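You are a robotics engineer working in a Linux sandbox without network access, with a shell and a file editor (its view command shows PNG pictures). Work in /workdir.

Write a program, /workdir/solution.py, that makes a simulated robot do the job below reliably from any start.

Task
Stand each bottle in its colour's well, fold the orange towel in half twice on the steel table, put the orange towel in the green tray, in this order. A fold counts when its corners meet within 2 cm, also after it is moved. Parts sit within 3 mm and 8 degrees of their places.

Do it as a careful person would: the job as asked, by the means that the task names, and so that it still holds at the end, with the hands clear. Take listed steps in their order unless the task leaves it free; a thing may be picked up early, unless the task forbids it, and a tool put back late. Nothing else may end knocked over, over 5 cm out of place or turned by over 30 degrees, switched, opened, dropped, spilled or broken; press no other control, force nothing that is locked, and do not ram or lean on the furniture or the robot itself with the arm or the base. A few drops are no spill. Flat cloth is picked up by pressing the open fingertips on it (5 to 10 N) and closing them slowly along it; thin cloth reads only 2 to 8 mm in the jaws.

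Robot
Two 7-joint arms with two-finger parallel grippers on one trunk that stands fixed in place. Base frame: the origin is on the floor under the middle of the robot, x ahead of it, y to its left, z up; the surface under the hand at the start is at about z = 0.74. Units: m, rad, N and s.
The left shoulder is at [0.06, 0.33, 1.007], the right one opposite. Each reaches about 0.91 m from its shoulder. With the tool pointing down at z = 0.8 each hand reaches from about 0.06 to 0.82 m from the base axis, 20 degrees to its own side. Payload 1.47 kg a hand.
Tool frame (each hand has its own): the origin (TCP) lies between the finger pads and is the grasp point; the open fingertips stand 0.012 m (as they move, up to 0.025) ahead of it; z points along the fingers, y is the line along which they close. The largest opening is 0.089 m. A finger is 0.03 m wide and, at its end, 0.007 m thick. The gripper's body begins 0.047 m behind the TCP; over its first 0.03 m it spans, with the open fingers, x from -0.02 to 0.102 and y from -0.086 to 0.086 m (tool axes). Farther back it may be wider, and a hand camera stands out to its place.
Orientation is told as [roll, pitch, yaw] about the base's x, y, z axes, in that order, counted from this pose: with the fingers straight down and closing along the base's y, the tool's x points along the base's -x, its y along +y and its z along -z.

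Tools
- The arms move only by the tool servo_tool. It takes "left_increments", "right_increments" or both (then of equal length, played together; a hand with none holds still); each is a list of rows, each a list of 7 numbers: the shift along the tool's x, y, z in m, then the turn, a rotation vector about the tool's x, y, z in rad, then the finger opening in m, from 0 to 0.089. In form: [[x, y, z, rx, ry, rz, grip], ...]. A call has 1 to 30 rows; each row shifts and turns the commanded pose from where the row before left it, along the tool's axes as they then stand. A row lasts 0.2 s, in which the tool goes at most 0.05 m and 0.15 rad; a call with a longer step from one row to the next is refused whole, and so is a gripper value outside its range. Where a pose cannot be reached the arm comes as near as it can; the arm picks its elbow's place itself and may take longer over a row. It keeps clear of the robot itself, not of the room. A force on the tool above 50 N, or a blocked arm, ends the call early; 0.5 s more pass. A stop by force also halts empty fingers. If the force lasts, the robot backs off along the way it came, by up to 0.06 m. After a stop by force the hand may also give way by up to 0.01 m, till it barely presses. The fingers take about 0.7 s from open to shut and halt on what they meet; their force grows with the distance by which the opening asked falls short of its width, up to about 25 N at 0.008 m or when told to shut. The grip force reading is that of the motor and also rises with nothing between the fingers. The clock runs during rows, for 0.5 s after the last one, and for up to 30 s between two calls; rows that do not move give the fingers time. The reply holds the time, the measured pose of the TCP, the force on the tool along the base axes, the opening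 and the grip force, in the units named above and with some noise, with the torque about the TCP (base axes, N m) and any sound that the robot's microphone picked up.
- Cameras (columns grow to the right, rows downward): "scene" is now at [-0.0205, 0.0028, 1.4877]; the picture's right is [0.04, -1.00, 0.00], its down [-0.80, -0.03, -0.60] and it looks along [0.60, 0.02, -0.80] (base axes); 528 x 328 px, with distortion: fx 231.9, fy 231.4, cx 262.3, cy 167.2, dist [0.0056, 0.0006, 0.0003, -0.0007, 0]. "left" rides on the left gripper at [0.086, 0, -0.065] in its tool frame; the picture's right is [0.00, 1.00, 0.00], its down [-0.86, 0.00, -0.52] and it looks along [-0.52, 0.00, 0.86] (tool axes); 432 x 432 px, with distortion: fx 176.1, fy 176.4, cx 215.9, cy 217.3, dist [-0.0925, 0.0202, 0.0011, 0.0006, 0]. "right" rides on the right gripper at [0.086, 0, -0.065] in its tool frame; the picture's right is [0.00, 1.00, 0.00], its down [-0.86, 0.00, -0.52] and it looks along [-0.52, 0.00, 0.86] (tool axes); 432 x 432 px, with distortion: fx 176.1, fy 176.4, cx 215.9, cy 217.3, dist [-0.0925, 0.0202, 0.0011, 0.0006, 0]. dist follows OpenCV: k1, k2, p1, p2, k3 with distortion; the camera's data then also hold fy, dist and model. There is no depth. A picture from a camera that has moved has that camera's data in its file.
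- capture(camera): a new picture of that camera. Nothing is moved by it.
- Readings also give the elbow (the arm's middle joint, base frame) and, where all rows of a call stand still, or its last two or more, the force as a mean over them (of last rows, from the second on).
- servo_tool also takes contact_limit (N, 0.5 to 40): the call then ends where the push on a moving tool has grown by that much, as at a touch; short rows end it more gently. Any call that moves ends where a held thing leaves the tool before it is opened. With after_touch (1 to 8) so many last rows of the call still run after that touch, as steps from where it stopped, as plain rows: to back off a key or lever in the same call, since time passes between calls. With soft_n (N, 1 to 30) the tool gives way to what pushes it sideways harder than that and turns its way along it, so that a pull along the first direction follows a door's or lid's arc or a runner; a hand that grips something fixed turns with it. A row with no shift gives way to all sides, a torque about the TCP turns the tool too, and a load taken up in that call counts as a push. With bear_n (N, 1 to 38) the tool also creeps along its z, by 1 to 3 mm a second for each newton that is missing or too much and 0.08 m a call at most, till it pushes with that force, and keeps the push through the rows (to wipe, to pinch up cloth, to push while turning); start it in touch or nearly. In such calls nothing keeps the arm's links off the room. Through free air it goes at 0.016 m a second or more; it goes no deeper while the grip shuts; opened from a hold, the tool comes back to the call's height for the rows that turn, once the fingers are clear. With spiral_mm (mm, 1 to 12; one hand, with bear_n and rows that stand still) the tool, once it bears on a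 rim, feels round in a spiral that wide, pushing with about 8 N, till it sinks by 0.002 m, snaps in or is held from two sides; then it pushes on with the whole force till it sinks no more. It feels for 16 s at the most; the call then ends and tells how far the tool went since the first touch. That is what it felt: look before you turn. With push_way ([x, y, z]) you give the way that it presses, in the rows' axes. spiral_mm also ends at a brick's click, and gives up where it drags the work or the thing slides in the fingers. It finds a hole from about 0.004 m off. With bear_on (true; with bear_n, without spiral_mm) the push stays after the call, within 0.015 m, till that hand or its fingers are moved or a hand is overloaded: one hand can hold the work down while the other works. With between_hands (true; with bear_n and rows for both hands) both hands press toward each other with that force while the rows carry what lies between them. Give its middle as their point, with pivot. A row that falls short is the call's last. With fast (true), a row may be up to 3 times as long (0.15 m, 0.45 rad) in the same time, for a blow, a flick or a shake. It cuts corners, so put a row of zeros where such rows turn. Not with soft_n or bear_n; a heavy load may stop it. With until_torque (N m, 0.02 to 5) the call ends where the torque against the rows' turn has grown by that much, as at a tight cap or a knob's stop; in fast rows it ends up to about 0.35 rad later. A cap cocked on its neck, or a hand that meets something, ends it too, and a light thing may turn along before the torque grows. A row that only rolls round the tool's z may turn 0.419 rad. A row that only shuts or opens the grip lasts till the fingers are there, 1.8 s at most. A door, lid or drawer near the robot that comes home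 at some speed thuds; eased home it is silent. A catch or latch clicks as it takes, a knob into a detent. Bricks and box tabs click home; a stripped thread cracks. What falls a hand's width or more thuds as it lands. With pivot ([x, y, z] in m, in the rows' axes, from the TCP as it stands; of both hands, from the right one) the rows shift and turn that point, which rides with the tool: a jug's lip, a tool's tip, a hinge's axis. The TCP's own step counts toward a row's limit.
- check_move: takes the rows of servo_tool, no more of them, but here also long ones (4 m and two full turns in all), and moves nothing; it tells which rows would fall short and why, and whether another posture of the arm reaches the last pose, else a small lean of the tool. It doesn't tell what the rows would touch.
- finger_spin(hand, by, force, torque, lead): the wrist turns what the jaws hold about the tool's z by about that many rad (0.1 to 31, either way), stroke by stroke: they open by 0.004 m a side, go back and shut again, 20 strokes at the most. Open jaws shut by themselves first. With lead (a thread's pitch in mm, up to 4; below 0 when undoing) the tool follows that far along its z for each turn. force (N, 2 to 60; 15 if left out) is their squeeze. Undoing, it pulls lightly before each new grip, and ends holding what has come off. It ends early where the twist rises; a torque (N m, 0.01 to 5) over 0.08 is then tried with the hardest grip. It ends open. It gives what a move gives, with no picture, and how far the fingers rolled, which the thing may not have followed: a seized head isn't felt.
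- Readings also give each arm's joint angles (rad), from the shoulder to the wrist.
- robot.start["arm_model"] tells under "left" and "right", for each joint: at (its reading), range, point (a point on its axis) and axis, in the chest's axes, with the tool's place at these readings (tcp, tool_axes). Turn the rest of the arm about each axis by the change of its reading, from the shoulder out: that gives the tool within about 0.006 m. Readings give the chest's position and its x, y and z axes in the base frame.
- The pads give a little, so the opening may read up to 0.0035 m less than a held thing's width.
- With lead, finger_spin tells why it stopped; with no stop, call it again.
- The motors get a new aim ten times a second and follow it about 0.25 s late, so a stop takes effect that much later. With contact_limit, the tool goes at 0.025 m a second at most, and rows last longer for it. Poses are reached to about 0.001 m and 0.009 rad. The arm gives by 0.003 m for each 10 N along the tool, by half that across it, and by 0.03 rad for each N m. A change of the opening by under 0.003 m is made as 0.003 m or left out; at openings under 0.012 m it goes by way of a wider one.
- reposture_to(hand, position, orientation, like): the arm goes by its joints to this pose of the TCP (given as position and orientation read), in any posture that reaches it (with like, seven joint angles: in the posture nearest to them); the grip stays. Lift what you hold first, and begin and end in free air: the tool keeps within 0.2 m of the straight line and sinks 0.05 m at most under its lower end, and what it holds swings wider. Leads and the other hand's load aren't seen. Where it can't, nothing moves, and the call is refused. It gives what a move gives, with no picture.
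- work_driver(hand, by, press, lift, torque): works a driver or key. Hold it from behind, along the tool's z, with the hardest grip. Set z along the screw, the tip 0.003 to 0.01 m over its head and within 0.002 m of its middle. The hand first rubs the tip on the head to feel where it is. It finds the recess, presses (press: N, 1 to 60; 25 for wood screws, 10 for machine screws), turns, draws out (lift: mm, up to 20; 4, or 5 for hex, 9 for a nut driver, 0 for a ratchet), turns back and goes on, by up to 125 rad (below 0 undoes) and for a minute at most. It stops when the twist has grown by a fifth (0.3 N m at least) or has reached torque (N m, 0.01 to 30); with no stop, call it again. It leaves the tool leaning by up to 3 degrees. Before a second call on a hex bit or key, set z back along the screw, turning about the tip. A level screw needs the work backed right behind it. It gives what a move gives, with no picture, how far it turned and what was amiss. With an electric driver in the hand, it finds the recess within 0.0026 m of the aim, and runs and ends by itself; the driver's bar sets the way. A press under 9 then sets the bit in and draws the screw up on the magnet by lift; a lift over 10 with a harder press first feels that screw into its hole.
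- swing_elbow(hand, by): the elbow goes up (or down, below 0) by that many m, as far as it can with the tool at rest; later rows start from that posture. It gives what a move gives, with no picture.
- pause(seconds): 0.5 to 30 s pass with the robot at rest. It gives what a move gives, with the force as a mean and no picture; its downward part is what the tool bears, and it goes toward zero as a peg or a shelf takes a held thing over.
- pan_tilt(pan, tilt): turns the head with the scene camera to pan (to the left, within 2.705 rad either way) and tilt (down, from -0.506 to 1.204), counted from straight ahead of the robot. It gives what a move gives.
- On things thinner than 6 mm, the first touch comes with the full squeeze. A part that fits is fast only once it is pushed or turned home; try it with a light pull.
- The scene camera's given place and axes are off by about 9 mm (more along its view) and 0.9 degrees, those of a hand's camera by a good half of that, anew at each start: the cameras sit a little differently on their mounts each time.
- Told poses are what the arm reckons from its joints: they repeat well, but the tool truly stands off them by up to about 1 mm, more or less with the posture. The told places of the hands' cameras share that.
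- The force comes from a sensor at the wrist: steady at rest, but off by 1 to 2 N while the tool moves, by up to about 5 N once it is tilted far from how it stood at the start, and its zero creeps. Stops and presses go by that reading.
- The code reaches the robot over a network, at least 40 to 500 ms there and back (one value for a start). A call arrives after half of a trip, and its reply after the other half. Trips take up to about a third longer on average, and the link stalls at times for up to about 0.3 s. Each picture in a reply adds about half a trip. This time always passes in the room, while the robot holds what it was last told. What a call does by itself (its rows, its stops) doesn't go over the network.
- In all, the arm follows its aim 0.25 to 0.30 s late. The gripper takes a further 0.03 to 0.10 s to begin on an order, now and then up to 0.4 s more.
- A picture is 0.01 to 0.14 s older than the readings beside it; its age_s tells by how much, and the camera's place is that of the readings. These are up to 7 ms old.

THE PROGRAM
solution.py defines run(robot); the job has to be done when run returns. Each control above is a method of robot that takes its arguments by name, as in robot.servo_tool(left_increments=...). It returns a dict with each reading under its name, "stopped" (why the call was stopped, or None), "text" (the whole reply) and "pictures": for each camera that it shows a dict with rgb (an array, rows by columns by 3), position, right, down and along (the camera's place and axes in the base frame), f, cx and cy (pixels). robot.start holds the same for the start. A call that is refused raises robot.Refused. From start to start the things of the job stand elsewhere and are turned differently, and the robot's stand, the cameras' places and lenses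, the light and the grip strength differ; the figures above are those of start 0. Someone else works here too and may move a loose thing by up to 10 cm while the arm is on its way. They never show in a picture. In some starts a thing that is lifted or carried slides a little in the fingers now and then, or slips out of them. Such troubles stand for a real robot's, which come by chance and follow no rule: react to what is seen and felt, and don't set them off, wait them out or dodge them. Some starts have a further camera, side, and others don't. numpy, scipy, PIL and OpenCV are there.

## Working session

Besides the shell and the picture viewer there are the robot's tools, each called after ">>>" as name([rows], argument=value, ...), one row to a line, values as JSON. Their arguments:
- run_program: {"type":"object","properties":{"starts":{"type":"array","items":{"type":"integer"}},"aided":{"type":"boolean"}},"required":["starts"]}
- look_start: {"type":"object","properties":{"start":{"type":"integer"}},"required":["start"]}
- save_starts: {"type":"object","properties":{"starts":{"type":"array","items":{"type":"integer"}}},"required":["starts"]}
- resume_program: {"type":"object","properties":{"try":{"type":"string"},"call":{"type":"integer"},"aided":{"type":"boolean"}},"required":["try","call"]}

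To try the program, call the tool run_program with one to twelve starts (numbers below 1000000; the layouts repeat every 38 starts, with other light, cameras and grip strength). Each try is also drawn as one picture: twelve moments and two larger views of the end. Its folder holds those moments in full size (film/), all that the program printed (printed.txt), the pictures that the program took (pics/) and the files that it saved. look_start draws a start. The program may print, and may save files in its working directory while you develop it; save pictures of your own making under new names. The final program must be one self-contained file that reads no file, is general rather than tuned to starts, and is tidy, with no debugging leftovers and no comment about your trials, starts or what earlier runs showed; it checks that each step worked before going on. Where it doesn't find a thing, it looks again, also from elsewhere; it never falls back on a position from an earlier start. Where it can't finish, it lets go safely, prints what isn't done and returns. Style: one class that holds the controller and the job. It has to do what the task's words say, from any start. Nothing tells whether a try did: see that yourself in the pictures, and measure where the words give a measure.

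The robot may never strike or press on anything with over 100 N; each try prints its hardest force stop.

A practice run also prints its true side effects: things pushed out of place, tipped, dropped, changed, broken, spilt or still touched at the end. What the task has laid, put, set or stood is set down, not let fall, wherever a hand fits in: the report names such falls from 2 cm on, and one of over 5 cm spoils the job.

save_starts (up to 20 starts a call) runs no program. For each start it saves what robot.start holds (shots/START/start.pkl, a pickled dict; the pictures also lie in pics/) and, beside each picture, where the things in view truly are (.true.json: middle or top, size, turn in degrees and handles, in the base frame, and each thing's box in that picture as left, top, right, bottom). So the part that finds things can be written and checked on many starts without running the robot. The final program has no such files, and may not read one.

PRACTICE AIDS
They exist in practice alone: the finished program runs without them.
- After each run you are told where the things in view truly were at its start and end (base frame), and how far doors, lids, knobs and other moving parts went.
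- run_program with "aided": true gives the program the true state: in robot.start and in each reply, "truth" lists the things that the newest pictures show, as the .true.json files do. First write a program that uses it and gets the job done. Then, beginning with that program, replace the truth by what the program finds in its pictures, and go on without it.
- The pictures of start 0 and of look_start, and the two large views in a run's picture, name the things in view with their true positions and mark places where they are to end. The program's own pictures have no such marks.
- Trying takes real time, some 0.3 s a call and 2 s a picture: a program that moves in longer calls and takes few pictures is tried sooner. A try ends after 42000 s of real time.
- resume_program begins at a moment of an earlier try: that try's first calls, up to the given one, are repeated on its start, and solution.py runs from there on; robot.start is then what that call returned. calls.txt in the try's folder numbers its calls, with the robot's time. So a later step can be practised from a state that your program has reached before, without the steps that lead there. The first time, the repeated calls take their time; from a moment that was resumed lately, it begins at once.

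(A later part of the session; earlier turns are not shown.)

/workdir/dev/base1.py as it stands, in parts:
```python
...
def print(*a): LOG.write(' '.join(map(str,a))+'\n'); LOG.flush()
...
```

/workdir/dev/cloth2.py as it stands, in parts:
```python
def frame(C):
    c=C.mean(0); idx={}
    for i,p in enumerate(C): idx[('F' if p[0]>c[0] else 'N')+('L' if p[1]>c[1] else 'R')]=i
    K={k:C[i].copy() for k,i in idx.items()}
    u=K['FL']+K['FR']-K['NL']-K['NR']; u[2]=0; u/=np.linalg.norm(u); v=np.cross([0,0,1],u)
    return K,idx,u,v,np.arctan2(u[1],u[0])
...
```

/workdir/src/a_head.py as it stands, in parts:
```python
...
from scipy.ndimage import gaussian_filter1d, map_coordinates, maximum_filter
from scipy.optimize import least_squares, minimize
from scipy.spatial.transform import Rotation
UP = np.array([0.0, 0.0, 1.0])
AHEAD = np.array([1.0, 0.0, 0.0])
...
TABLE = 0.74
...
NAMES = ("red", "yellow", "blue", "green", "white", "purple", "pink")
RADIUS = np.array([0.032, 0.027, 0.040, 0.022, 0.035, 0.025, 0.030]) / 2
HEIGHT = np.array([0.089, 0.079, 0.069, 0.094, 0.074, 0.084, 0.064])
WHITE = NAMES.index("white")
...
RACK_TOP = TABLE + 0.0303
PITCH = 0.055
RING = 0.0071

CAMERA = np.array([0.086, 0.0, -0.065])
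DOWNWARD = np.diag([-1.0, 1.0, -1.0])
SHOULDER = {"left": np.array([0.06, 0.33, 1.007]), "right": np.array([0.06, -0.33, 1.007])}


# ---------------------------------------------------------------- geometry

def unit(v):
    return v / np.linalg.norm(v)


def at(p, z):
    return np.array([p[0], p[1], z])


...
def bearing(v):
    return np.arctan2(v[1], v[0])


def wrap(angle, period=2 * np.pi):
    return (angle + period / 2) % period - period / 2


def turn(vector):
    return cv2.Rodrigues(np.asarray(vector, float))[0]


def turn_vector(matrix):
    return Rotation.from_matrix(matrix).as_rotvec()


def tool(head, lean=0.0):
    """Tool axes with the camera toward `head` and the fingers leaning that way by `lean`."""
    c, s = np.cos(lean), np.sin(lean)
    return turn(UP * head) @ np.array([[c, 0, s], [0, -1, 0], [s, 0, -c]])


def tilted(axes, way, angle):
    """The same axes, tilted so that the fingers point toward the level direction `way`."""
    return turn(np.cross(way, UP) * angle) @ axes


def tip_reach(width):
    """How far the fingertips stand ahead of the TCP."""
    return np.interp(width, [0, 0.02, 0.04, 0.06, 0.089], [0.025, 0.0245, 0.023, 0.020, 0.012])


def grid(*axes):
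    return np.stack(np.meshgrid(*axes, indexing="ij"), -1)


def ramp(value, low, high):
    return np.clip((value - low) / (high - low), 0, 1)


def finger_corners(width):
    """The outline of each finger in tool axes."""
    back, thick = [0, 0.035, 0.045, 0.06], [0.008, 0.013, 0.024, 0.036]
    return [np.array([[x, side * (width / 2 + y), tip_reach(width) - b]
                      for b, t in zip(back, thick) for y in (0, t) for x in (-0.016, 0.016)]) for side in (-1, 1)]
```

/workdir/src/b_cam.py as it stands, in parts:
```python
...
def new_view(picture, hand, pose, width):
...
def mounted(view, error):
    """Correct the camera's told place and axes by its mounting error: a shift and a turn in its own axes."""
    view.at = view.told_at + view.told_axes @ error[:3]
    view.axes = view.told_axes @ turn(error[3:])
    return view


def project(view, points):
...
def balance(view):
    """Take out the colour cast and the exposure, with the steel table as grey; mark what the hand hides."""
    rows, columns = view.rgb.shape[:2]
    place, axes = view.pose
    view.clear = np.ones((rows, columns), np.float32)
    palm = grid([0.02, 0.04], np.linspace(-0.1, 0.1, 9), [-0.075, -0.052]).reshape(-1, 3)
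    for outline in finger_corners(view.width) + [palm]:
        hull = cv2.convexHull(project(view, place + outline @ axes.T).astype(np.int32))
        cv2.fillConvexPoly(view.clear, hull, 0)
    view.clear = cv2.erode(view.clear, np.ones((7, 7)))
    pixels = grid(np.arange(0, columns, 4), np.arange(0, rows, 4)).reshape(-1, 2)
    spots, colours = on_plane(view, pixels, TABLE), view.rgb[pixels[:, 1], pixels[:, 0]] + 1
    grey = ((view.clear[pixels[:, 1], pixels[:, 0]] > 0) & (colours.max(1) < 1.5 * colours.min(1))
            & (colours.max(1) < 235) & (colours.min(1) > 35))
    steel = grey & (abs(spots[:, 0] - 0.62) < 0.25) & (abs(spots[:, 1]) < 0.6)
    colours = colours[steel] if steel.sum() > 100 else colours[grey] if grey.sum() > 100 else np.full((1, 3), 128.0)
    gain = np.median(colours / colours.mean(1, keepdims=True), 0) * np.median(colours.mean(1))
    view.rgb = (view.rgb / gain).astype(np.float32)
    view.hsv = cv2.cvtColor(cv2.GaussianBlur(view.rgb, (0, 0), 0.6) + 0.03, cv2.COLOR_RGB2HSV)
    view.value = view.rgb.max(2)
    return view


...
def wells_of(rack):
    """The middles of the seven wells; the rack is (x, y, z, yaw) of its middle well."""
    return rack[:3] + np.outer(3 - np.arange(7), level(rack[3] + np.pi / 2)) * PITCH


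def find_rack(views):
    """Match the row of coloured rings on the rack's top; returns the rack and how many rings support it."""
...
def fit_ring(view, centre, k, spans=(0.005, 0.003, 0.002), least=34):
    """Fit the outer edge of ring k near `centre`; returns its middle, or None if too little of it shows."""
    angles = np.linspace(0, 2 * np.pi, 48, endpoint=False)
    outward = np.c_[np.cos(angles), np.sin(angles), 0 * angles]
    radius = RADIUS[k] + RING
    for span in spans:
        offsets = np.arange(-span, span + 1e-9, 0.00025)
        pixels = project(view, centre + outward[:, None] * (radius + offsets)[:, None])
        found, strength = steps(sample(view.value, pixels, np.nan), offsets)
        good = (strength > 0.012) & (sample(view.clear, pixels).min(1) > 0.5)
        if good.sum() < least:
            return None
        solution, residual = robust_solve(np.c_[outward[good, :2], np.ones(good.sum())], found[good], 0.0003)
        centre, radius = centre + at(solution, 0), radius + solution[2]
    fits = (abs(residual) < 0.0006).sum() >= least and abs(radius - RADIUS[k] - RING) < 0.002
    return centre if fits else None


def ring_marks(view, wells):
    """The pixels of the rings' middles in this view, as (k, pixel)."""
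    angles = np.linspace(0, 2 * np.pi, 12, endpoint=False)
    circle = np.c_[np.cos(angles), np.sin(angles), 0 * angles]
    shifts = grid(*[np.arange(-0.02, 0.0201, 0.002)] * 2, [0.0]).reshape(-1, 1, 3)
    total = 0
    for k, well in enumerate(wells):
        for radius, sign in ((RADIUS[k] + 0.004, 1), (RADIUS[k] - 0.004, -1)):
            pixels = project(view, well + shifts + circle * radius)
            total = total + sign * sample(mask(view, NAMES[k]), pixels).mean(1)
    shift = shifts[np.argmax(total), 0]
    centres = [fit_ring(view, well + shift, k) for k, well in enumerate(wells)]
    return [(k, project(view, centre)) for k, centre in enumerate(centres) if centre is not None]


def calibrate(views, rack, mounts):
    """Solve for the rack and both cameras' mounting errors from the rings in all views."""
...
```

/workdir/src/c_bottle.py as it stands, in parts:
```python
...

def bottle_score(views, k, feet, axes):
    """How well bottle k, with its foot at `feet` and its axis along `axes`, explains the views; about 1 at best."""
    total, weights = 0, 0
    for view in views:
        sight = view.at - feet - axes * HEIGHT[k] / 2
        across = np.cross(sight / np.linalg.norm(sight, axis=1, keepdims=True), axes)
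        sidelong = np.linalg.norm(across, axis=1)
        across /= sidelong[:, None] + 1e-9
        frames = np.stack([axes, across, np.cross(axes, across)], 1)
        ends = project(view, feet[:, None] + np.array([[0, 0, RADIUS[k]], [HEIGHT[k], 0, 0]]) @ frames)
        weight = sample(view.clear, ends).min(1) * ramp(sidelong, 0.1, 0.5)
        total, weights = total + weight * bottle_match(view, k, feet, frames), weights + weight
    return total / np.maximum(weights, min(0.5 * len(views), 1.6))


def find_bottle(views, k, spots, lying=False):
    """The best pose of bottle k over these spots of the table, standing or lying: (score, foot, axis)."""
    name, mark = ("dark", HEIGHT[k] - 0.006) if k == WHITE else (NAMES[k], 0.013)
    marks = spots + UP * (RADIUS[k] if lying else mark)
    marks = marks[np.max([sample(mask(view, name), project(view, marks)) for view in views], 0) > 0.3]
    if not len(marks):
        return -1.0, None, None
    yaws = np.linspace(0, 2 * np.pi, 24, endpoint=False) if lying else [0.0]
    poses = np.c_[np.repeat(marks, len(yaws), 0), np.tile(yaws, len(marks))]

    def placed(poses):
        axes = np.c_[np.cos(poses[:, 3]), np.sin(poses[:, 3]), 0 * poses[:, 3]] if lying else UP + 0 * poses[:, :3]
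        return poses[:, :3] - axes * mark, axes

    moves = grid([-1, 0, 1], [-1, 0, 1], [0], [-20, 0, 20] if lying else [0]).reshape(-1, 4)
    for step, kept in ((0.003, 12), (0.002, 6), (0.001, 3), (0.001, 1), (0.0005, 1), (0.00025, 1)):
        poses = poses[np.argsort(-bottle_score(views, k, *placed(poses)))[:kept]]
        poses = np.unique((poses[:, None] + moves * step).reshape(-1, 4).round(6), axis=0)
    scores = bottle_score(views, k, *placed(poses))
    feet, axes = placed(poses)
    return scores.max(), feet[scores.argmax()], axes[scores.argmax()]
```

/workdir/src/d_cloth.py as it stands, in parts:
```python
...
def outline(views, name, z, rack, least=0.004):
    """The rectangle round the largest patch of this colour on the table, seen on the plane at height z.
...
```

```bash
cd /workdir; python3 - <<'EOF'
p='/workdir/src/a_head.py'; s=open(p).read()
s=s.replace("from scipy.optimize import least_squares, minimize","from scipy.optimize import least_squares")
s=s.replace('''RING = 0.0071
''','''RING = 0.0071
WELL_DEPTH = 0.026
# How far the table reaches from the middle well toward the robot, and to each side.
TABLE_FRONT, TABLE_SIDE = 0.39, 0.62

TOWEL = np.array([0.28, 0.42])
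TRAY = np.array([0.28, 0.22])
TRAY_FLOOR, TRAY_RIM = TABLE + 0.004, TABLE + 0.03

OPEN = 0.089
LOOK_DOWN = 0.54                # the lean at which a hand's camera looks straight down
CARRY = TABLE + 0.115           # a carried bottle's foot, or a fingertip, clears every bottle at this height
''')
s=s.replace('''SHOULDER = {''','''HANDS = ("left", "right")
PARK = {"left": np.array([0.36, 0.46, 1.02]), "right": np.array([0.40, -0.42, 1.02])}
SHOULDER = {''')
a=s.index('def finger_corners')
s=s[:a]+'''def circle(count):
    angles = np.linspace(0, 2 * np.pi, count, endpoint=False)
    return np.c_[np.cos(angles), np.sin(angles), 0 * angles]


def other(hand):
    return HANDS[hand == "left"]


def tips_at(point, axes):
    """The pose of a shut hand whose fingertips are at `point`."""
    return point - axes[:, 2] * 0.024, axes


def inner_tip_at(point, axes, outward, roll, width, reach=None):
    """The pose, rolled about the level axes' x, that has the pad edge of the finger opposite `outward` at `point`."""
    rolled = tilted(axes, -outward, roll)
    across = outward * np.cos(roll) - UP * np.sin(roll)
    return point + across * width / 2 - rolled[:, 2] * (tip_reach(width) if reach is None else reach), rolled


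def row(start, goal, width):
    """The servo_tool row that leads from one pose to another."""
    return [*map(float, (goal[0] - start[0]) @ start[1]), *map(float, turn_vector(start[1].T @ goal[1])), float(width)]


def still(width, count=1):
    return [[0.0] * 6 + [float(width)]] * count


def swing_between(hand, start, goal):
    """Split a change of pose into a swing about the vertical that keeps the wrist in range, and the rest."""
    sides = [bearing(place - SHOULDER[hand]) for place, _ in (start, goal)]
    heads = [bearing(axes[:, 1]) + np.pi / 2 for _, axes in (start, goal)]
    swing = wrap(heads[1] - sides[1]) - wrap(heads[0] - sides[0]) + wrap(sides[1] - sides[0])
    return swing, turn_vector(start[1].T @ turn(-UP * swing) @ goal[1])


# ---------------------------------------------------------------- the arm and the room it needs

def forward(arm, joints):
    """The tool's place and axes, and each joint's point and axis, in the chest's frame."""
    rotation, shift, points, axes = np.eye(3), np.zeros(3), [], []
    for point, axis, angle in zip(np.array(arm["point"]), np.array(arm["axis"]), joints - arm["at"]):
        points.append(rotation @ point + shift)
        axes.append(rotation @ axis)
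        step = turn(unit(axis) * angle)
        shift, rotation = shift + rotation @ (point - step @ point), rotation @ step
    return rotation @ arm["tcp"] + shift, rotation @ np.array(arm["tool_axes"]).T, np.array(points), np.array(axes)


def inverse(arm, hand, place, axes):
    """Joint angles, elbow up, for a pose in the chest's frame; None if it is out of reach."""
    mirror = 1 if hand == "right" else -1
    side = bearing(place - arm["point"][0])
    joints = np.array([mirror * side, 0.2, 0, 1.9, 0, 1.0, -mirror * wrap(bearing(axes[:, 1]) + np.pi / 2 - side)])
    low, high = np.array(arm["range"]).T
    for _ in range(40):
        tcp, rotation, points, hinges = forward(arm, joints)
        error = np.r_[place - tcp, 0.3 * cv2.Rodrigues(axes @ rotation.T)[0].ravel(), -0.03 * joints[2]]
        if abs(error).max() < 2e-4:
            break
        jacobian = np.vstack([np.cross(hinges, tcp - points).T, 0.3 * hinges.T, 0.03 * np.eye(7)[2]])
        change = np.linalg.solve(jacobian.T @ jacobian + 1e-4 * np.eye(7), jacobian.T @ error)
        joints = np.clip(joints + change * min(1, 0.4 / (abs(change).max() + 1e-9)), low + 0.1, high - 0.1)
    return joints if np.linalg.norm(error[:6]) < 0.002 else None


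def hand_boxes(width):
    """Boxes round the fingers, the palm, the camera and the wrist, in tool axes: (box, low or high, xyz)."""
    tip, boxes = tip_reach(width), []
    for front, back, thick, wide in ((0, 0.02, 0.010, 0.016), (0.02, 0.036, 0.013, 0.016),
                                     (0.036, 0.047, 0.023, 0.018), (0.047, 0.08, 0.038, 0.02)):
        boxes += [[[-wide, y, tip - back], [wide, y + thick, tip - front]] for y in (width / 2, -width / 2 - thick)]
    return np.array(boxes + [[[-0.04, -0.065, -0.16], [0.04, 0.065, -0.05]],
                             [[0.0, -0.04, -0.11], [0.104, 0.04, -0.047]],
                             [[-0.05, -0.05, -0.28], [0.05, 0.05, -0.16]]])


def box_corners(boxes):
    return np.array([grid(*box.T).reshape(-1, 3) for box in boxes]).reshape(-1, 3)


def box_distance(points, low, high):
    """The distance of points from a box; below zero inside it."""
    beyond = np.maximum(low - points, points - high)
    return np.linalg.norm(np.maximum(beyond, 0), axis=-1) + np.minimum(beyond.max(-1), 0)


def bottle_surface(k, foot, axis):
    side = unit(np.cross(axis, AHEAD if axis[2] > 0.7 else UP))
    ring = circle(10)[:, :2] @ np.array([side, np.cross(axis, side)]) * RADIUS[k]
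    body = [foot + axis * t + ring for t in np.linspace(0, HEIGHT[k] - 0.016, 7)]
    return np.vstack(body + [foot + axis * HEIGHT[k] + share * ring for share in (0.3, 0.82)])

'''
open(p,'w').write(s)
p='/workdir/src/b_cam.py'; s=open(p).read()
a=s.index('    palm = grid('); b=s.index('    view.clear = cv2.erode')
s=s[:a]+'''    palm = np.array([[0.02, -0.1, -0.07], [0.042, 0.1, -0.05]])
    for box in [*hand_boxes(view.width)[:8], palm]:
        points = grid(*np.linspace(*box, 5).T).reshape(-1, 3)
        hull = cv2.convexHull(project(view, place + points @ axes.T).astype(np.int32))
        cv2.fillConvexPoly(view.clear, hull, 0)
'''+s[b:]
s=s.replace("np.ones((7, 7))","np.ones((5, 5))")
s=s.replace('''    angles = np.linspace(0, 2 * np.pi, 48, endpoint=False)
    outward = np.c_[np.cos(angles), np.sin(angles), 0 * angles]
    radius = RADIUS[k] + RING
''','''    outward, radius = circle(48), RADIUS[k] + RING
''')
s=s.replace('''    angles = np.linspace(0, 2 * np.pi, 12, endpoint=False)
    circle = np.c_[np.cos(angles), np.sin(angles), 0 * angles]
''','').replace("shifts + circle * radius","shifts + circle(12) * radius")
open(p,'w').write(s)
EOF
cat > src/e_ctrl.py <<'EOF'

class Job:
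    """The controller and the job."""

    def __init__(self, robot):
        self.robot = robot
        self.state = robot.start
        self.arms = robot.start["arm_model"]
        self.chest = np.array(robot.start["chest position"], float)
        self.width = {hand: min(OPEN, robot.start[hand + "_width"]) for hand in HANDS}
        self.mounts = {hand: np.zeros(6) for hand in HANDS}
        self.rack = self.tray = self.towel = None
        self.bottles = {}       # foot and axis of each bottle that has been found
        self.seated = set()
        self.done = []

    # ------------------------------------------------------------ moving

    def pose(self, hand):
        axes = Rotation.from_euler("xyz", self.state[hand + "_orientation"]).as_matrix() @ DOWNWARD
        return np.array(self.state[hand + "_position"], float), axes

    def play(self, rows, **options):
        """Play rows for one hand or both; returns why they were stopped, or None."""
        for first in range(0, max(map(len, rows.values())), 30):
            part = {hand: each[first:first + 30] for hand, each in rows.items()}
            self.state = self.robot.servo_tool(**{hand + "_increments": part[hand] for hand in part}, **options)
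            self.width.update({hand: part[hand][-1][6] for hand in part})
            if self.state["stopped"]:
                break
        return self.state["stopped"]

    def follow(self, paths, width=None, speed=0.045, spin=0.145, rest=0, **options):
        """Lead each hand through its list of poses, in step; returns why the move was stopped, or None."""
        widths = {hand: self.width[hand] if width is None else width for hand in paths}
        now = {hand: self.pose(hand) for hand in paths}
        rows = {hand: [] for hand in paths}
        for goals in zip(*paths.values()):
            legs = [(hand, now[hand], goal, *swing_between(hand, now[hand], goal)) for hand, goal in zip(paths, goals)]
            count = 1 + int(max(max(np.linalg.norm(goal[0] - start[0]) / speed,
                                    np.linalg.norm(UP * swing + start[1] @ tilt) / spin)
                                for _, start, goal, swing, tilt in legs))
            for hand, start, goal, swing, tilt in legs:
                for s in np.arange(1, count + 1) / count:
                    pose = start[0] + (goal[0] - start[0]) * s, turn(UP * swing * s) @ start[1] @ turn(tilt * s)
                    rows[hand].append(row(now[hand], pose, widths[hand]))
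                    now[hand] = pose
        return self.play({hand: rows[hand] + still(widths[hand], rest) for hand in paths}, **options)

    def move(self, hand, *poses, **options):
        return self.follow({hand: poses}, **options)

    def is_at(self, hand, pose, within=0.008):
        place, axes = self.pose(hand)
        return np.linalg.norm(place - pose[0]) < within and np.linalg.norm(turn_vector(axes.T @ pose[1])) < 0.05

    def go(self, hand, *poses, **options):
        """Move through free air and make sure of the arrival; returns whether the hand got there."""
        if self.move(hand, *poses, **options):
            return False
        return self.is_at(hand, poses[-1]) or (not self.move(hand, poses[-1], **options) and self.is_at(hand, poses[-1]))

    def rise(self, hand, z=CARRY + 0.04, **options):
        place, axes = self.pose(hand)
        return place[2] > z - 0.005 or not self.move(hand, (at(place, z), axes), **options)

    def fingers(self, hands, width, rest=3, **options):
        return self.play({hand: still(width, rest) for hand in hands}, **options)

    def joints_for(self, hand, pose):
        return inverse(self.arms[hand], hand, pose[0] - self.chest, pose[1])

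    def reaches(self, hand, *poses, spare=0.012):
        """Whether the arm reaches all these poses without stretching out or folding up."""
        for place, axes in poses:
            wrist = place - axes[:, 2] * 0.25 - SHOULDER[hand]
            if (np.linalg.norm(wrist) > 0.76 or np.hypot(*wrist[:2]) < 0.17
                    or self.joints_for(hand, (place + unit(wrist) * spare, axes)) is None):
                return False
        return True

    def reposture(self, hand, pose):
        """Go to a pose high over the table by the joints, ending with the elbow up."""
        joints = self.joints_for(hand, pose)
        like = {} if joints is None else {"like": joints.tolist()}
        orientation = Rotation.from_matrix(pose[1] @ DOWNWARD).as_euler("xyz").tolist()
        try:
            self.state = self.robot.reposture_to(hand=hand, position=pose[0].tolist(), orientation=orientation, **like)
        except self.robot.Refused:
            self.move(hand, pose)

    def square_elbow(self, hand):
        """The elbow wanders in the course of many moves; bring it back up if it has."""
        joints = self.joints_for(hand, self.pose(hand))
        if joints is None or abs(joints - self.state[hand + "_joint angles"]).max() > 0.6:
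            self.reposture(hand, self.pose(hand))

    def lane(self, place):
        """The nearest place at which a hand can travel and turn well clear of the card behind the rack."""
        return np.array([min(place[0], self.rack[0] - 0.11), place[1], place[2]])

    def route(self, hand, goal):
        """The poses that lead a raised hand to a raised goal by way of the lane."""
        place, axes = self.pose(hand)
        poses = [(self.lane(place), axes)] * (self.lane(place)[0] < place[0] - 0.005)
        return poses + [(self.lane(goal[0]), goal[1])] * (self.lane(goal[0])[0] < goal[0][0] - 0.005) + [goal]

    def park(self, hand):
        pose = PARK[hand], tool(0, 0.2)
        if not self.is_at(hand, pose, 0.02):
            self.rise(hand)
            self.move(hand, *self.route(hand, pose))
            self.square_elbow(hand)

    # ------------------------------------------------------------ looking

    def look(self, hand):
        picture = self.robot.capture(camera=hand)["pictures"][hand]
        view = new_view(picture, hand, self.pose(hand), self.state[hand + "_width"])
        return balance(mounted(view, self.mounts[hand]))

    def look_from(self, hand, x, y, head=0.0, lean=LOOK_DOWN, z=1.0):
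        """A picture from about this place, drawn into the range that suits the arm."""
        offset = at([x, y], 0) - at(SHOULDER[hand], 0)
        place = at(SHOULDER[hand] + unit(offset) * np.clip(np.linalg.norm(offset), 0.32, 0.66), z)
        self.rise(hand)
        self.move(hand, (place, tool(head, lean)), width=OPEN, rest=1)
        return self.look(hand)

    def find_the_rack(self):
        views = []
        for hand, x, y in (("right", 0.42, -0.35), ("left", 0.36, 0.38)):
            self.reposture(hand, (np.array([x, y, 1.02]), tool(0, LOOK_DOWN)))
            views.append(self.look(hand))
        self.rack, rings = find_rack(views)
        for y in (0.0, -0.2, 0.15):
            if rings >= 3:
                break
            views.append(self.look_from("right", 0.5, y, z=1.06))
            self.rack, rings = find_rack(views)
        if rings < 2:
            raise RuntimeError("the rack was not found")
        self.tray = self.find_patch("tray", TRAY_RIM, TRAY, views[0])

    def find_patch(self, name, z, size, view=None):
        """The outline of the tray or the towel, all of it in sight; the right hand looks until it has it."""
        aim = self.rack[:3] - (0.15, 0.4, 0) if name == "tray" else self.rack[:3] - (0.22, 0, 0)
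        found = None
        for shift in ((0, 0), (0.03, 0.05), (-0.03, -0.1), (0.05, 0.15)):
            if view is None:
                self.park("left")
                view = self.look_from("right", aim[0] - 0.16 + shift[0], aim[1] + shift[1], z=1.05)
            patch, view = outline([view], name, z, self.rack), None
            if patch and patch.whole and (size is None or abs(patch.size - size).max() < 0.03):
                return patch
            if patch:
                aim, found = patch.centre, patch
        if found is None:
            raise RuntimeError(f"the {name} was not found")
        return found

    def calibrate_cameras(self):
        """Look at the rings from four sides with each hand, to learn how its camera sits."""
        views = []
        for _ in range(2):
            for hand in ("right", "left"):
                self.park(other(hand))
                toward = at(self.rack[:3] - SHOULDER[hand], 0)
                way, mirror = unit(toward), 1 if hand == "left" else -1
                for back, z, spin, lean, tilt in ((0.16, 0.98, -1.6, 0.45, 0.25), (0.10, 0.99, 0, 0.7, 0),
                                                  (0.16, 0.98, 1.6, 0.1, 0.25), (0.3, 1.1, 0, LOOK_DOWN, 0)):
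                    axes = tilted(tool(bearing(way) + mirror * spin, lean), way, tilt)
                    camera = at(SHOULDER[hand] + way * min(np.linalg.norm(toward) - back, 0.66), z)
                    self.move(hand, (camera - axes @ CAMERA, axes), width=OPEN, rest=1)
                    views.append(self.look(hand))
            self.rack, self.mounts, support = calibrate(views, self.rack, self.mounts)
            if min(support.values()) >= 8:
                return
        raise RuntimeError("the wells could not be made out")

EOF
cat > src/f_bottles.py <<'EOF'
    # ------------------------------------------------------------ finding the bottles

    def table_spots(self, step):
        """Places on the table, apart from the rack and what stands behind it."""
        offsets = grid(np.arange(0.01 - TABLE_FRONT, 0.25, step), np.arange(-TABLE_SIDE, TABLE_SIDE, step)).reshape(-1, 2)
        offsets = offsets[(offsets[:, 0] < -0.04) | (abs(offsets[:, 1]) > 0.2)]
        return np.c_[self.rack[:2] + offsets, np.full(len(offsets), TABLE)]

    def survey_bottles(self, wanted):
        """Look over the table from more and more places until the wanted bottles are found."""
        x, y = self.rack[:2]
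        rounds = ([("left", x - 0.20, y + 0.22, 0.7), ("left", 0.36, y + 0.40, 0.0),
                   ("left", x - 0.25, y + 0.55, -0.7), ("left", x - 0.05, y + 0.47, 0.0, 0.1)],
                  [("left", x - 0.30, y + 0.05, 0.0), ("left", x - 0.16, y + 0.15, -0.6, 0.2),
                   ("left", x - 0.30, y + 0.25, -1.2)],
                  [("right", x - 0.30, y - 0.10, 0.3), ("right", x - 0.30, y - 0.40, 0.0),
                   ("right", x - 0.16, y - 0.25, 0.0, 0.1)])
        for k in wanted:
            self.bottles.pop(k, None)
        spots, views = self.table_spots(0.004), []
        for places in rounds:
            self.park(other(places[0][0]))
            views += [self.look_from(*place) for place in places]
            for k in sorted(set(wanted) - set(self.bottles), key=lambda k: k == WHITE):
                free = spots
                for foot, _ in self.bottles.values():
                    free = free[np.linalg.norm(free - foot, axis=1) > 0.02]
                found = find_bottle(views, k, free)
                if found[0] < 0.6:
                    found = max(found, find_bottle(views, k, free, lying=True), key=lambda each: each[0])
                if found[0] > (0.4 if k != WHITE or found[2][2] > 0.7 else 0.55):
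                    self.bottles[k] = found[1:]
            if set(wanted) <= set(self.bottles):
                break

    # ------------------------------------------------------------ choosing a grasp

    def obstacles(self, without):
        points = [bottle_surface(k, *self.bottles[k]) for k in self.bottles if k != without]
        corners = self.tray.centre + grid([-0.5, 0.5], [-0.5, 0.5]).reshape(-1, 2)[[0, 1, 3, 2, 0]] @ (
            self.tray.size[:, None] * [self.tray.u, self.tray.v])
        rim = [np.linspace(at(a, TRAY_RIM), at(b, TRAY_RIM), 20) for a, b in zip(corners, corners[1:])]
        return np.vstack(points + rim)

    def awkwardness(self, hand, pose, width, obstacles):
        """What speaks against a hand pose: little room to the things round it, or a wrist turned far."""
        place, axes = pose
        boxes = hand_boxes(width)
        room = box_distance(((obstacles - place) @ axes)[:, None], boxes[:, 0], boxes[:, 1]).min()
        corners = place + box_corners(boxes) @ axes.T - at(self.rack, TABLE)
        rack = box_distance(corners, np.array([-0.04, -0.2, -0.1]), np.array([0.035, 0.2, RACK_TOP - TABLE])).min()
        # The card behind the rack is a tent whose front leans back.
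        card = np.minimum(corners[:, 0] - 0.02 - 0.36 * corners[:, 2], 0.36 - abs(corners[:, 1])).max()
        swing = abs(wrap(bearing(axes[:, 1]) + np.pi / 2 - bearing(place - SHOULDER[hand])))
        if room < 0.001 or rack < 0 or corners[:, 2].min() < 0 or swing > 2.5:
            return np.inf
        return 2 * ramp(room, 0.012, 0.001) ** 2 + 60 * max(card, 0) + 0.1 * swing

    def best_stance(self, hand, poses, width, obstacles):
        """The least awkward of these poses that the arm reaches, also raised: (cost, pose), or (inf, None)."""
        costs = [self.awkwardness(hand, pose, width, obstacles) for pose in poses]
        for i in np.argsort(costs):
            place, axes = poses[i]
            if costs[i] < np.inf and self.reaches(hand, poses[i], (place + UP * (CARRY - TABLE), axes)):
                return costs[i], poses[i]
        return np.inf, None

    def stance_at(self, hand, k, foot, lean, offset=None):
        """The best way for a leaning hand to be at bottle k standing on `foot`, which is at `offset` in its axes."""
        lowest = tip_reach(2 * RADIUS[k]) * np.cos(lean) + 0.016 * abs(np.sin(lean))
        height = max(HEIGHT[k] - 0.015, WELL_DEPTH + 0.003 + lowest)
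        turns = [tool(head, lean) for head in np.radians(np.arange(0, 360, 15))]
        poses = [(foot + UP * height if offset is None else foot - axes @ offset, axes) for axes in turns]
        return self.best_stance(hand, poses, 2 * RADIUS[k] + 0.012, self.obstacles(k))

    def well_floor(self, k):
        return wells_of(self.rack)[k] - UP * WELL_DEPTH

    def direct_plan(self, k, foot):
        """One hand takes bottle k from `foot` to its well, leaning alike at both: (cost, hand, grasp, None)."""
        plans = [(np.inf,)]
        for lean in (0.0, 0.25, 0.45, 0.6):
            for hand in HANDS:
                extra = 1.2 * lean + 0.05 * (hand == "right")
                if extra < min(plan[0] for plan in plans):
                    cost, grasp = self.stance_at(hand, k, foot, lean)
                    if grasp:
                        cost += self.stance_at(hand, k, self.well_floor(k), lean)[0]
                        plans.append((cost + extra, hand, grasp, None))
        return min(plans, key=lambda plan: plan[0])

    def free_spots(self, k):
        """Bare places on the table where bottle k can be put down for a while."""
        spots = self.table_spots(0.02)
        offsets = spots - self.rack[:3]
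        free = (offsets[:, 0] > 0.04 - TABLE_FRONT) & (offsets[:, 0] < -0.1) & (abs(offsets[:, 1]) < TABLE_SIDE - 0.08)
        for patch in (self.towel, self.tray):
            free &= (abs((spots - patch.centre) @ np.array([patch.u, patch.v]).T) - patch.size / 2).max(1) > 0.035
        things = self.obstacles(k)
        return np.array([spot for spot in spots[free] if np.linalg.norm(things[:, :2] - spot[:2], axis=1).min() > 0.045])

    def staging_plan(self, k):
        """Stand bottle k where it is easier to take: (cost, hand, grasp, spot)."""
        foot, axis = self.bottles[k]
        well = self.well_floor(k)
        taker = min(HANDS, key=lambda hand: np.linalg.norm(well - SHOULDER[hand]))
        spots = self.free_spots(k).reshape(-1, 3)
        spots = spots[np.linalg.norm(spots - foot, axis=1) > 0.05 * axis[2]]
        spots = spots[np.argsort(np.linalg.norm(spots - SHOULDER[taker] - 0.4 * AHEAD, axis=1))]
        plans = [(np.inf,)]
        for hand in HANDS:
            if axis[2] > 0.7:
                grasps = [self.stance_at(hand, k, foot, lean) for lean in (0.0, 0.3, 0.6, -0.3)]
            else:
                grasps = [self.best_stance(hand, [self.lying_grasp(k, side, lean)], 2 * RADIUS[k] + 0.02, self.obstacles(k))
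                          for side, lean in ((1, -0.5), (-1, 1.0), (1, -0.3), (-1, 0.9))]
            for order, (cost, grasp) in enumerate(grasps):
                if grasp is None or cost + 0.3 * order > min(plan[0] for plan in plans):
                    continue
                offset, upright = (foot - grasp[0]) @ grasp[1], axis @ grasp[1]
                near = spots[np.linalg.norm(spots - SHOULDER[hand], axis=1) < 0.74]
                for rank, spot in enumerate(near[:60:6]):
                    there = self.stance_at(hand, k, spot, np.arctan2(upright[0], -upright[2]), offset)[0]
                    if there < 1:
                        away = np.linalg.norm(spot - SHOULDER[taker] - 0.4 * AHEAD)
                        plans.append((cost + there + 0.3 * order + away, hand, grasp, spot))
                        break
        return min(plans, key=lambda plan: plan[0])

    def lying_grasp(self, k, side, lean):
        """A grasp across lying bottle k, with the camera toward its cap (side 1) or toward its foot (side -1)."""
        foot, axis = self.bottles[k]
        axes = tool(bearing(side * axis), lean)
        lowest = tip_reach(2 * RADIUS[k]) * np.cos(lean) + 0.0165 * abs(np.sin(lean))
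        return at(foot + axis * (HEIGHT[k] - 0.022), TABLE + lowest + 0.002), axes

    def next_plan(self, tries):
        """Short bottles go first, as their neighbours in the rack would be in the way later: (k, plan)."""
        options = []
        for rank, k in enumerate(sorted(set(self.bottles) - self.seated, key=lambda k: HEIGHT[k])):
            extra = 0.7 * rank + 0.5 * max(tries[k] - 2, 0)
            if tries[k] >= 7 or (options and extra > min(option[0] for option in options)):
                continue
            plan = self.direct_plan(k, self.bottles[k][0]) if self.bottles[k][1][2] > 0.7 else (np.inf,)
            if plan[0] > 2.0:
                staging = self.staging_plan(k)
                plan = staging if staging[0] + 1.5 + tries[k] < plan[0] else plan
            if plan[0] < np.inf:
                options.append((plan[0] + extra, k, plan))
        return min(options, key=lambda option: option[0])[1:] if options else (None, None)

    # ------------------------------------------------------------ handling a bottle

    def holds(self, hand, k):
        return abs(self.state[hand + "_width"] - 2 * RADIUS[k] + 0.001) < 0.004

    def take_bottle(self, hand, k, grasp):
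        """Grasp and lift bottle k; returns its foot and axis in the tool's axes, or None."""
        foot, axis = self.bottles[k]
        lying = axis[2] < 0.7
        place, axes = grasp
        self.park(other(hand))
        self.rise(hand)
        over = at(place, CARRY + 0.03), axes
        if not self.go(hand, *self.route(hand, (over[0] + UP * 0.03, axes)), over, width=OPEN):
            return None
        spots = foot + axis * 0.013 * lying + grid(*[np.arange(-0.012, 0.0121, 0.003)] * 2, [0.0]).reshape(-1, 3)
        spots[:, 2] = TABLE
        score, seen_foot, _ = find_bottle([self.look(hand)], k, spots, lying, least_weight=0.01)
        if score < 0.3:
            return None
        place = place + at(seen_foot - foot, 0) * (np.linalg.norm(seen_foot - foot) > 0.004)
        width = 2 * RADIUS[k] + (0.02 if lying else 0.012)
        self.move(hand, (place + UP * 0.045, axes), width=width, speed=0.02, rest=2)
        self.look(hand)
        if self.move(hand, (place, axes), speed=0.005, contact_limit=3):
            self.rise(hand)
            return None
        self.look(hand)
        self.play({hand: still(2 * RADIUS[k] + 0.004, 2) + still(2 * RADIUS[k] - 0.002, 2) + still(0.0, 2)})
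        self.look(hand)
        now, axes = self.pose(hand)
        offset = (foot + place - grasp[0] - now) @ axes * [1, 0, 1]
        if not self.holds(hand, k):
            self.fingers([hand], width + 0.006)
            self.rise(hand)
            return None
        self.move(hand, (now + UP * 0.01, axes), (now + UP * (CARRY - TABLE), axes), speed=0.025)
        return (offset, axis @ axes) if self.holds(hand, k) else None

    def carry_bottle(self, hand, k, held, foot):
        """Bring the held bottle upright over `foot`; returns the hand's axes there, or None."""
        offset, upright = held
        pose = self.stance_at(hand, k, foot, np.arctan2(upright[0], -upright[2]), offset)[1]
        if pose is None:
            return None
        goal = pose[0] + UP * (CARRY - foot[2]), pose[1]
        return pose[1] if self.go(hand, *self.route(hand, goal), speed=0.04) and self.holds(hand, k) else None

    def let_go_bottle(self, hand, k):
        self.play({hand: still(2 * RADIUS[k] + 0.002, 2) + still(2 * RADIUS[k] + 0.012, 2)})
        place, axes = self.pose(hand)
        self.move(hand, (place + UP * 0.045, axes), (at(place, CARRY + 0.05), axes), speed=0.02)

    def stand_bottle(self, hand, k, held, spot):
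        """Set the held bottle down on the table."""
        axes = self.carry_bottle(hand, k, held, spot)
        if axes is None:
            return False
        place = spot - axes @ held[0]
        self.move(hand, (place + UP * 0.02, axes), speed=0.025)
        self.move(hand, (place - UP * 0.012, axes), speed=0.002, contact_limit=2.5)
        self.let_go_bottle(hand, k)
        self.bottles[k] = spot, UP
        return True

    def seat_bottle(self, hand, k, held):
        """Lower the held bottle into its well."""
        axes = self.carry_bottle(hand, k, held, self.well_floor(k))
        if axes is None:
            return False
        well = wells_of(self.rack)[k]
        self.look(hand)

        def foot():
            place, turned = self.pose(hand)
            return place + turned @ held[0]

        self.move(hand, (well + UP * 0.04 - axes @ held[0], axes), speed=0.02)
        view = self.look(hand)
        ring = fit_ring(view, well, k, least=20)
        well = well if ring is None else ring
        self.move(hand, (well + UP * 0.008 - axes @ held[0], axes), speed=0.01, rest=2)
        self.look(hand)
        down = (-UP @ axes).tolist()
        self.move(hand, (well - UP * (WELL_DEPTH + 0.008) - axes @ held[0], axes), speed=0.003, contact_limit=3)
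        if foot()[2] > RACK_TOP - 0.006:
            self.look(hand)
            self.fingers([hand], 0.0, bear_n=6, spiral_mm=5, push_way=down)
        self.fingers([hand], 0.0, rest=5, bear_n=6, push_way=down)
        self.look(hand)
        if foot()[2] > RACK_TOP - 0.015:
            self.rise(hand, CARRY + 0.08)
            return False
        self.let_go_bottle(hand, k)
        self.look(hand)
        self.bottles[k] = self.well_floor(k), UP
        self.seated.add(k)
        return True

    def put_aside(self, hand, k, held):
        """Stand a bottle that is still in the hand on a free spot."""
        self.rise(hand, CARRY + 0.06)
        spots = self.free_spots(k).reshape(-1, 3)
        for spot in spots[np.argsort(np.linalg.norm(spots - SHOULDER[hand] - 0.42 * AHEAD, axis=1))][:40:4]:
            if not self.holds(hand, k) or self.stand_bottle(hand, k, held, spot):
                return
        raise RuntimeError(f"there is no room to put the {NAMES[k]} bottle down")

    def rack_the_bottles(self):
        tries = [0] * 7
        self.survey_bottles(range(7))
        while len(self.seated) < 7:
            k, plan = self.next_plan(tries)
            if k is None:
                break
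            _, hand, grasp, spot = plan
            tries[k] += 1
            print(NAMES[k], hand, plan[0], spot, grasp[0], self.bottles[k])
            held = self.take_bottle(hand, k, grasp)
            if held and (self.seat_bottle(hand, k, held) if spot is None else self.stand_bottle(hand, k, held, spot)):
                continue
            if held and self.holds(hand, k):
                self.put_aside(hand, k, held)
            else:
                self.park(hand)
                self.survey_bottles(set(range(7)) - self.seated)
        return len(self.seated) == 7

EOF
python3 - <<'EOF'
p='/workdir/src/c_bottle.py'; s=open(p).read()
s=s.replace("def bottle_score(views, k, feet, axes):","def bottle_score(views, k, feet, axes, least_weight):")
s=s.replace("ramp(sidelong, 0.1, 0.5)","ramp(sidelong, 0.05, 0.5)")
s=s.replace("np.maximum(weights, min(0.5 * len(views), 1.6))","np.maximum(weights, least_weight)")
s=s.replace("def find_bottle(views, k, spots, lying=False):","def find_bottle(views, k, spots, lying=False, least_weight=1.6):")
s=s.replace("bottle_score(views, k, *placed(poses))","bottle_score(views, k, *placed(poses), least_weight)")
open(p,'w').write(s)
EOF
```

```text
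(no output)
```

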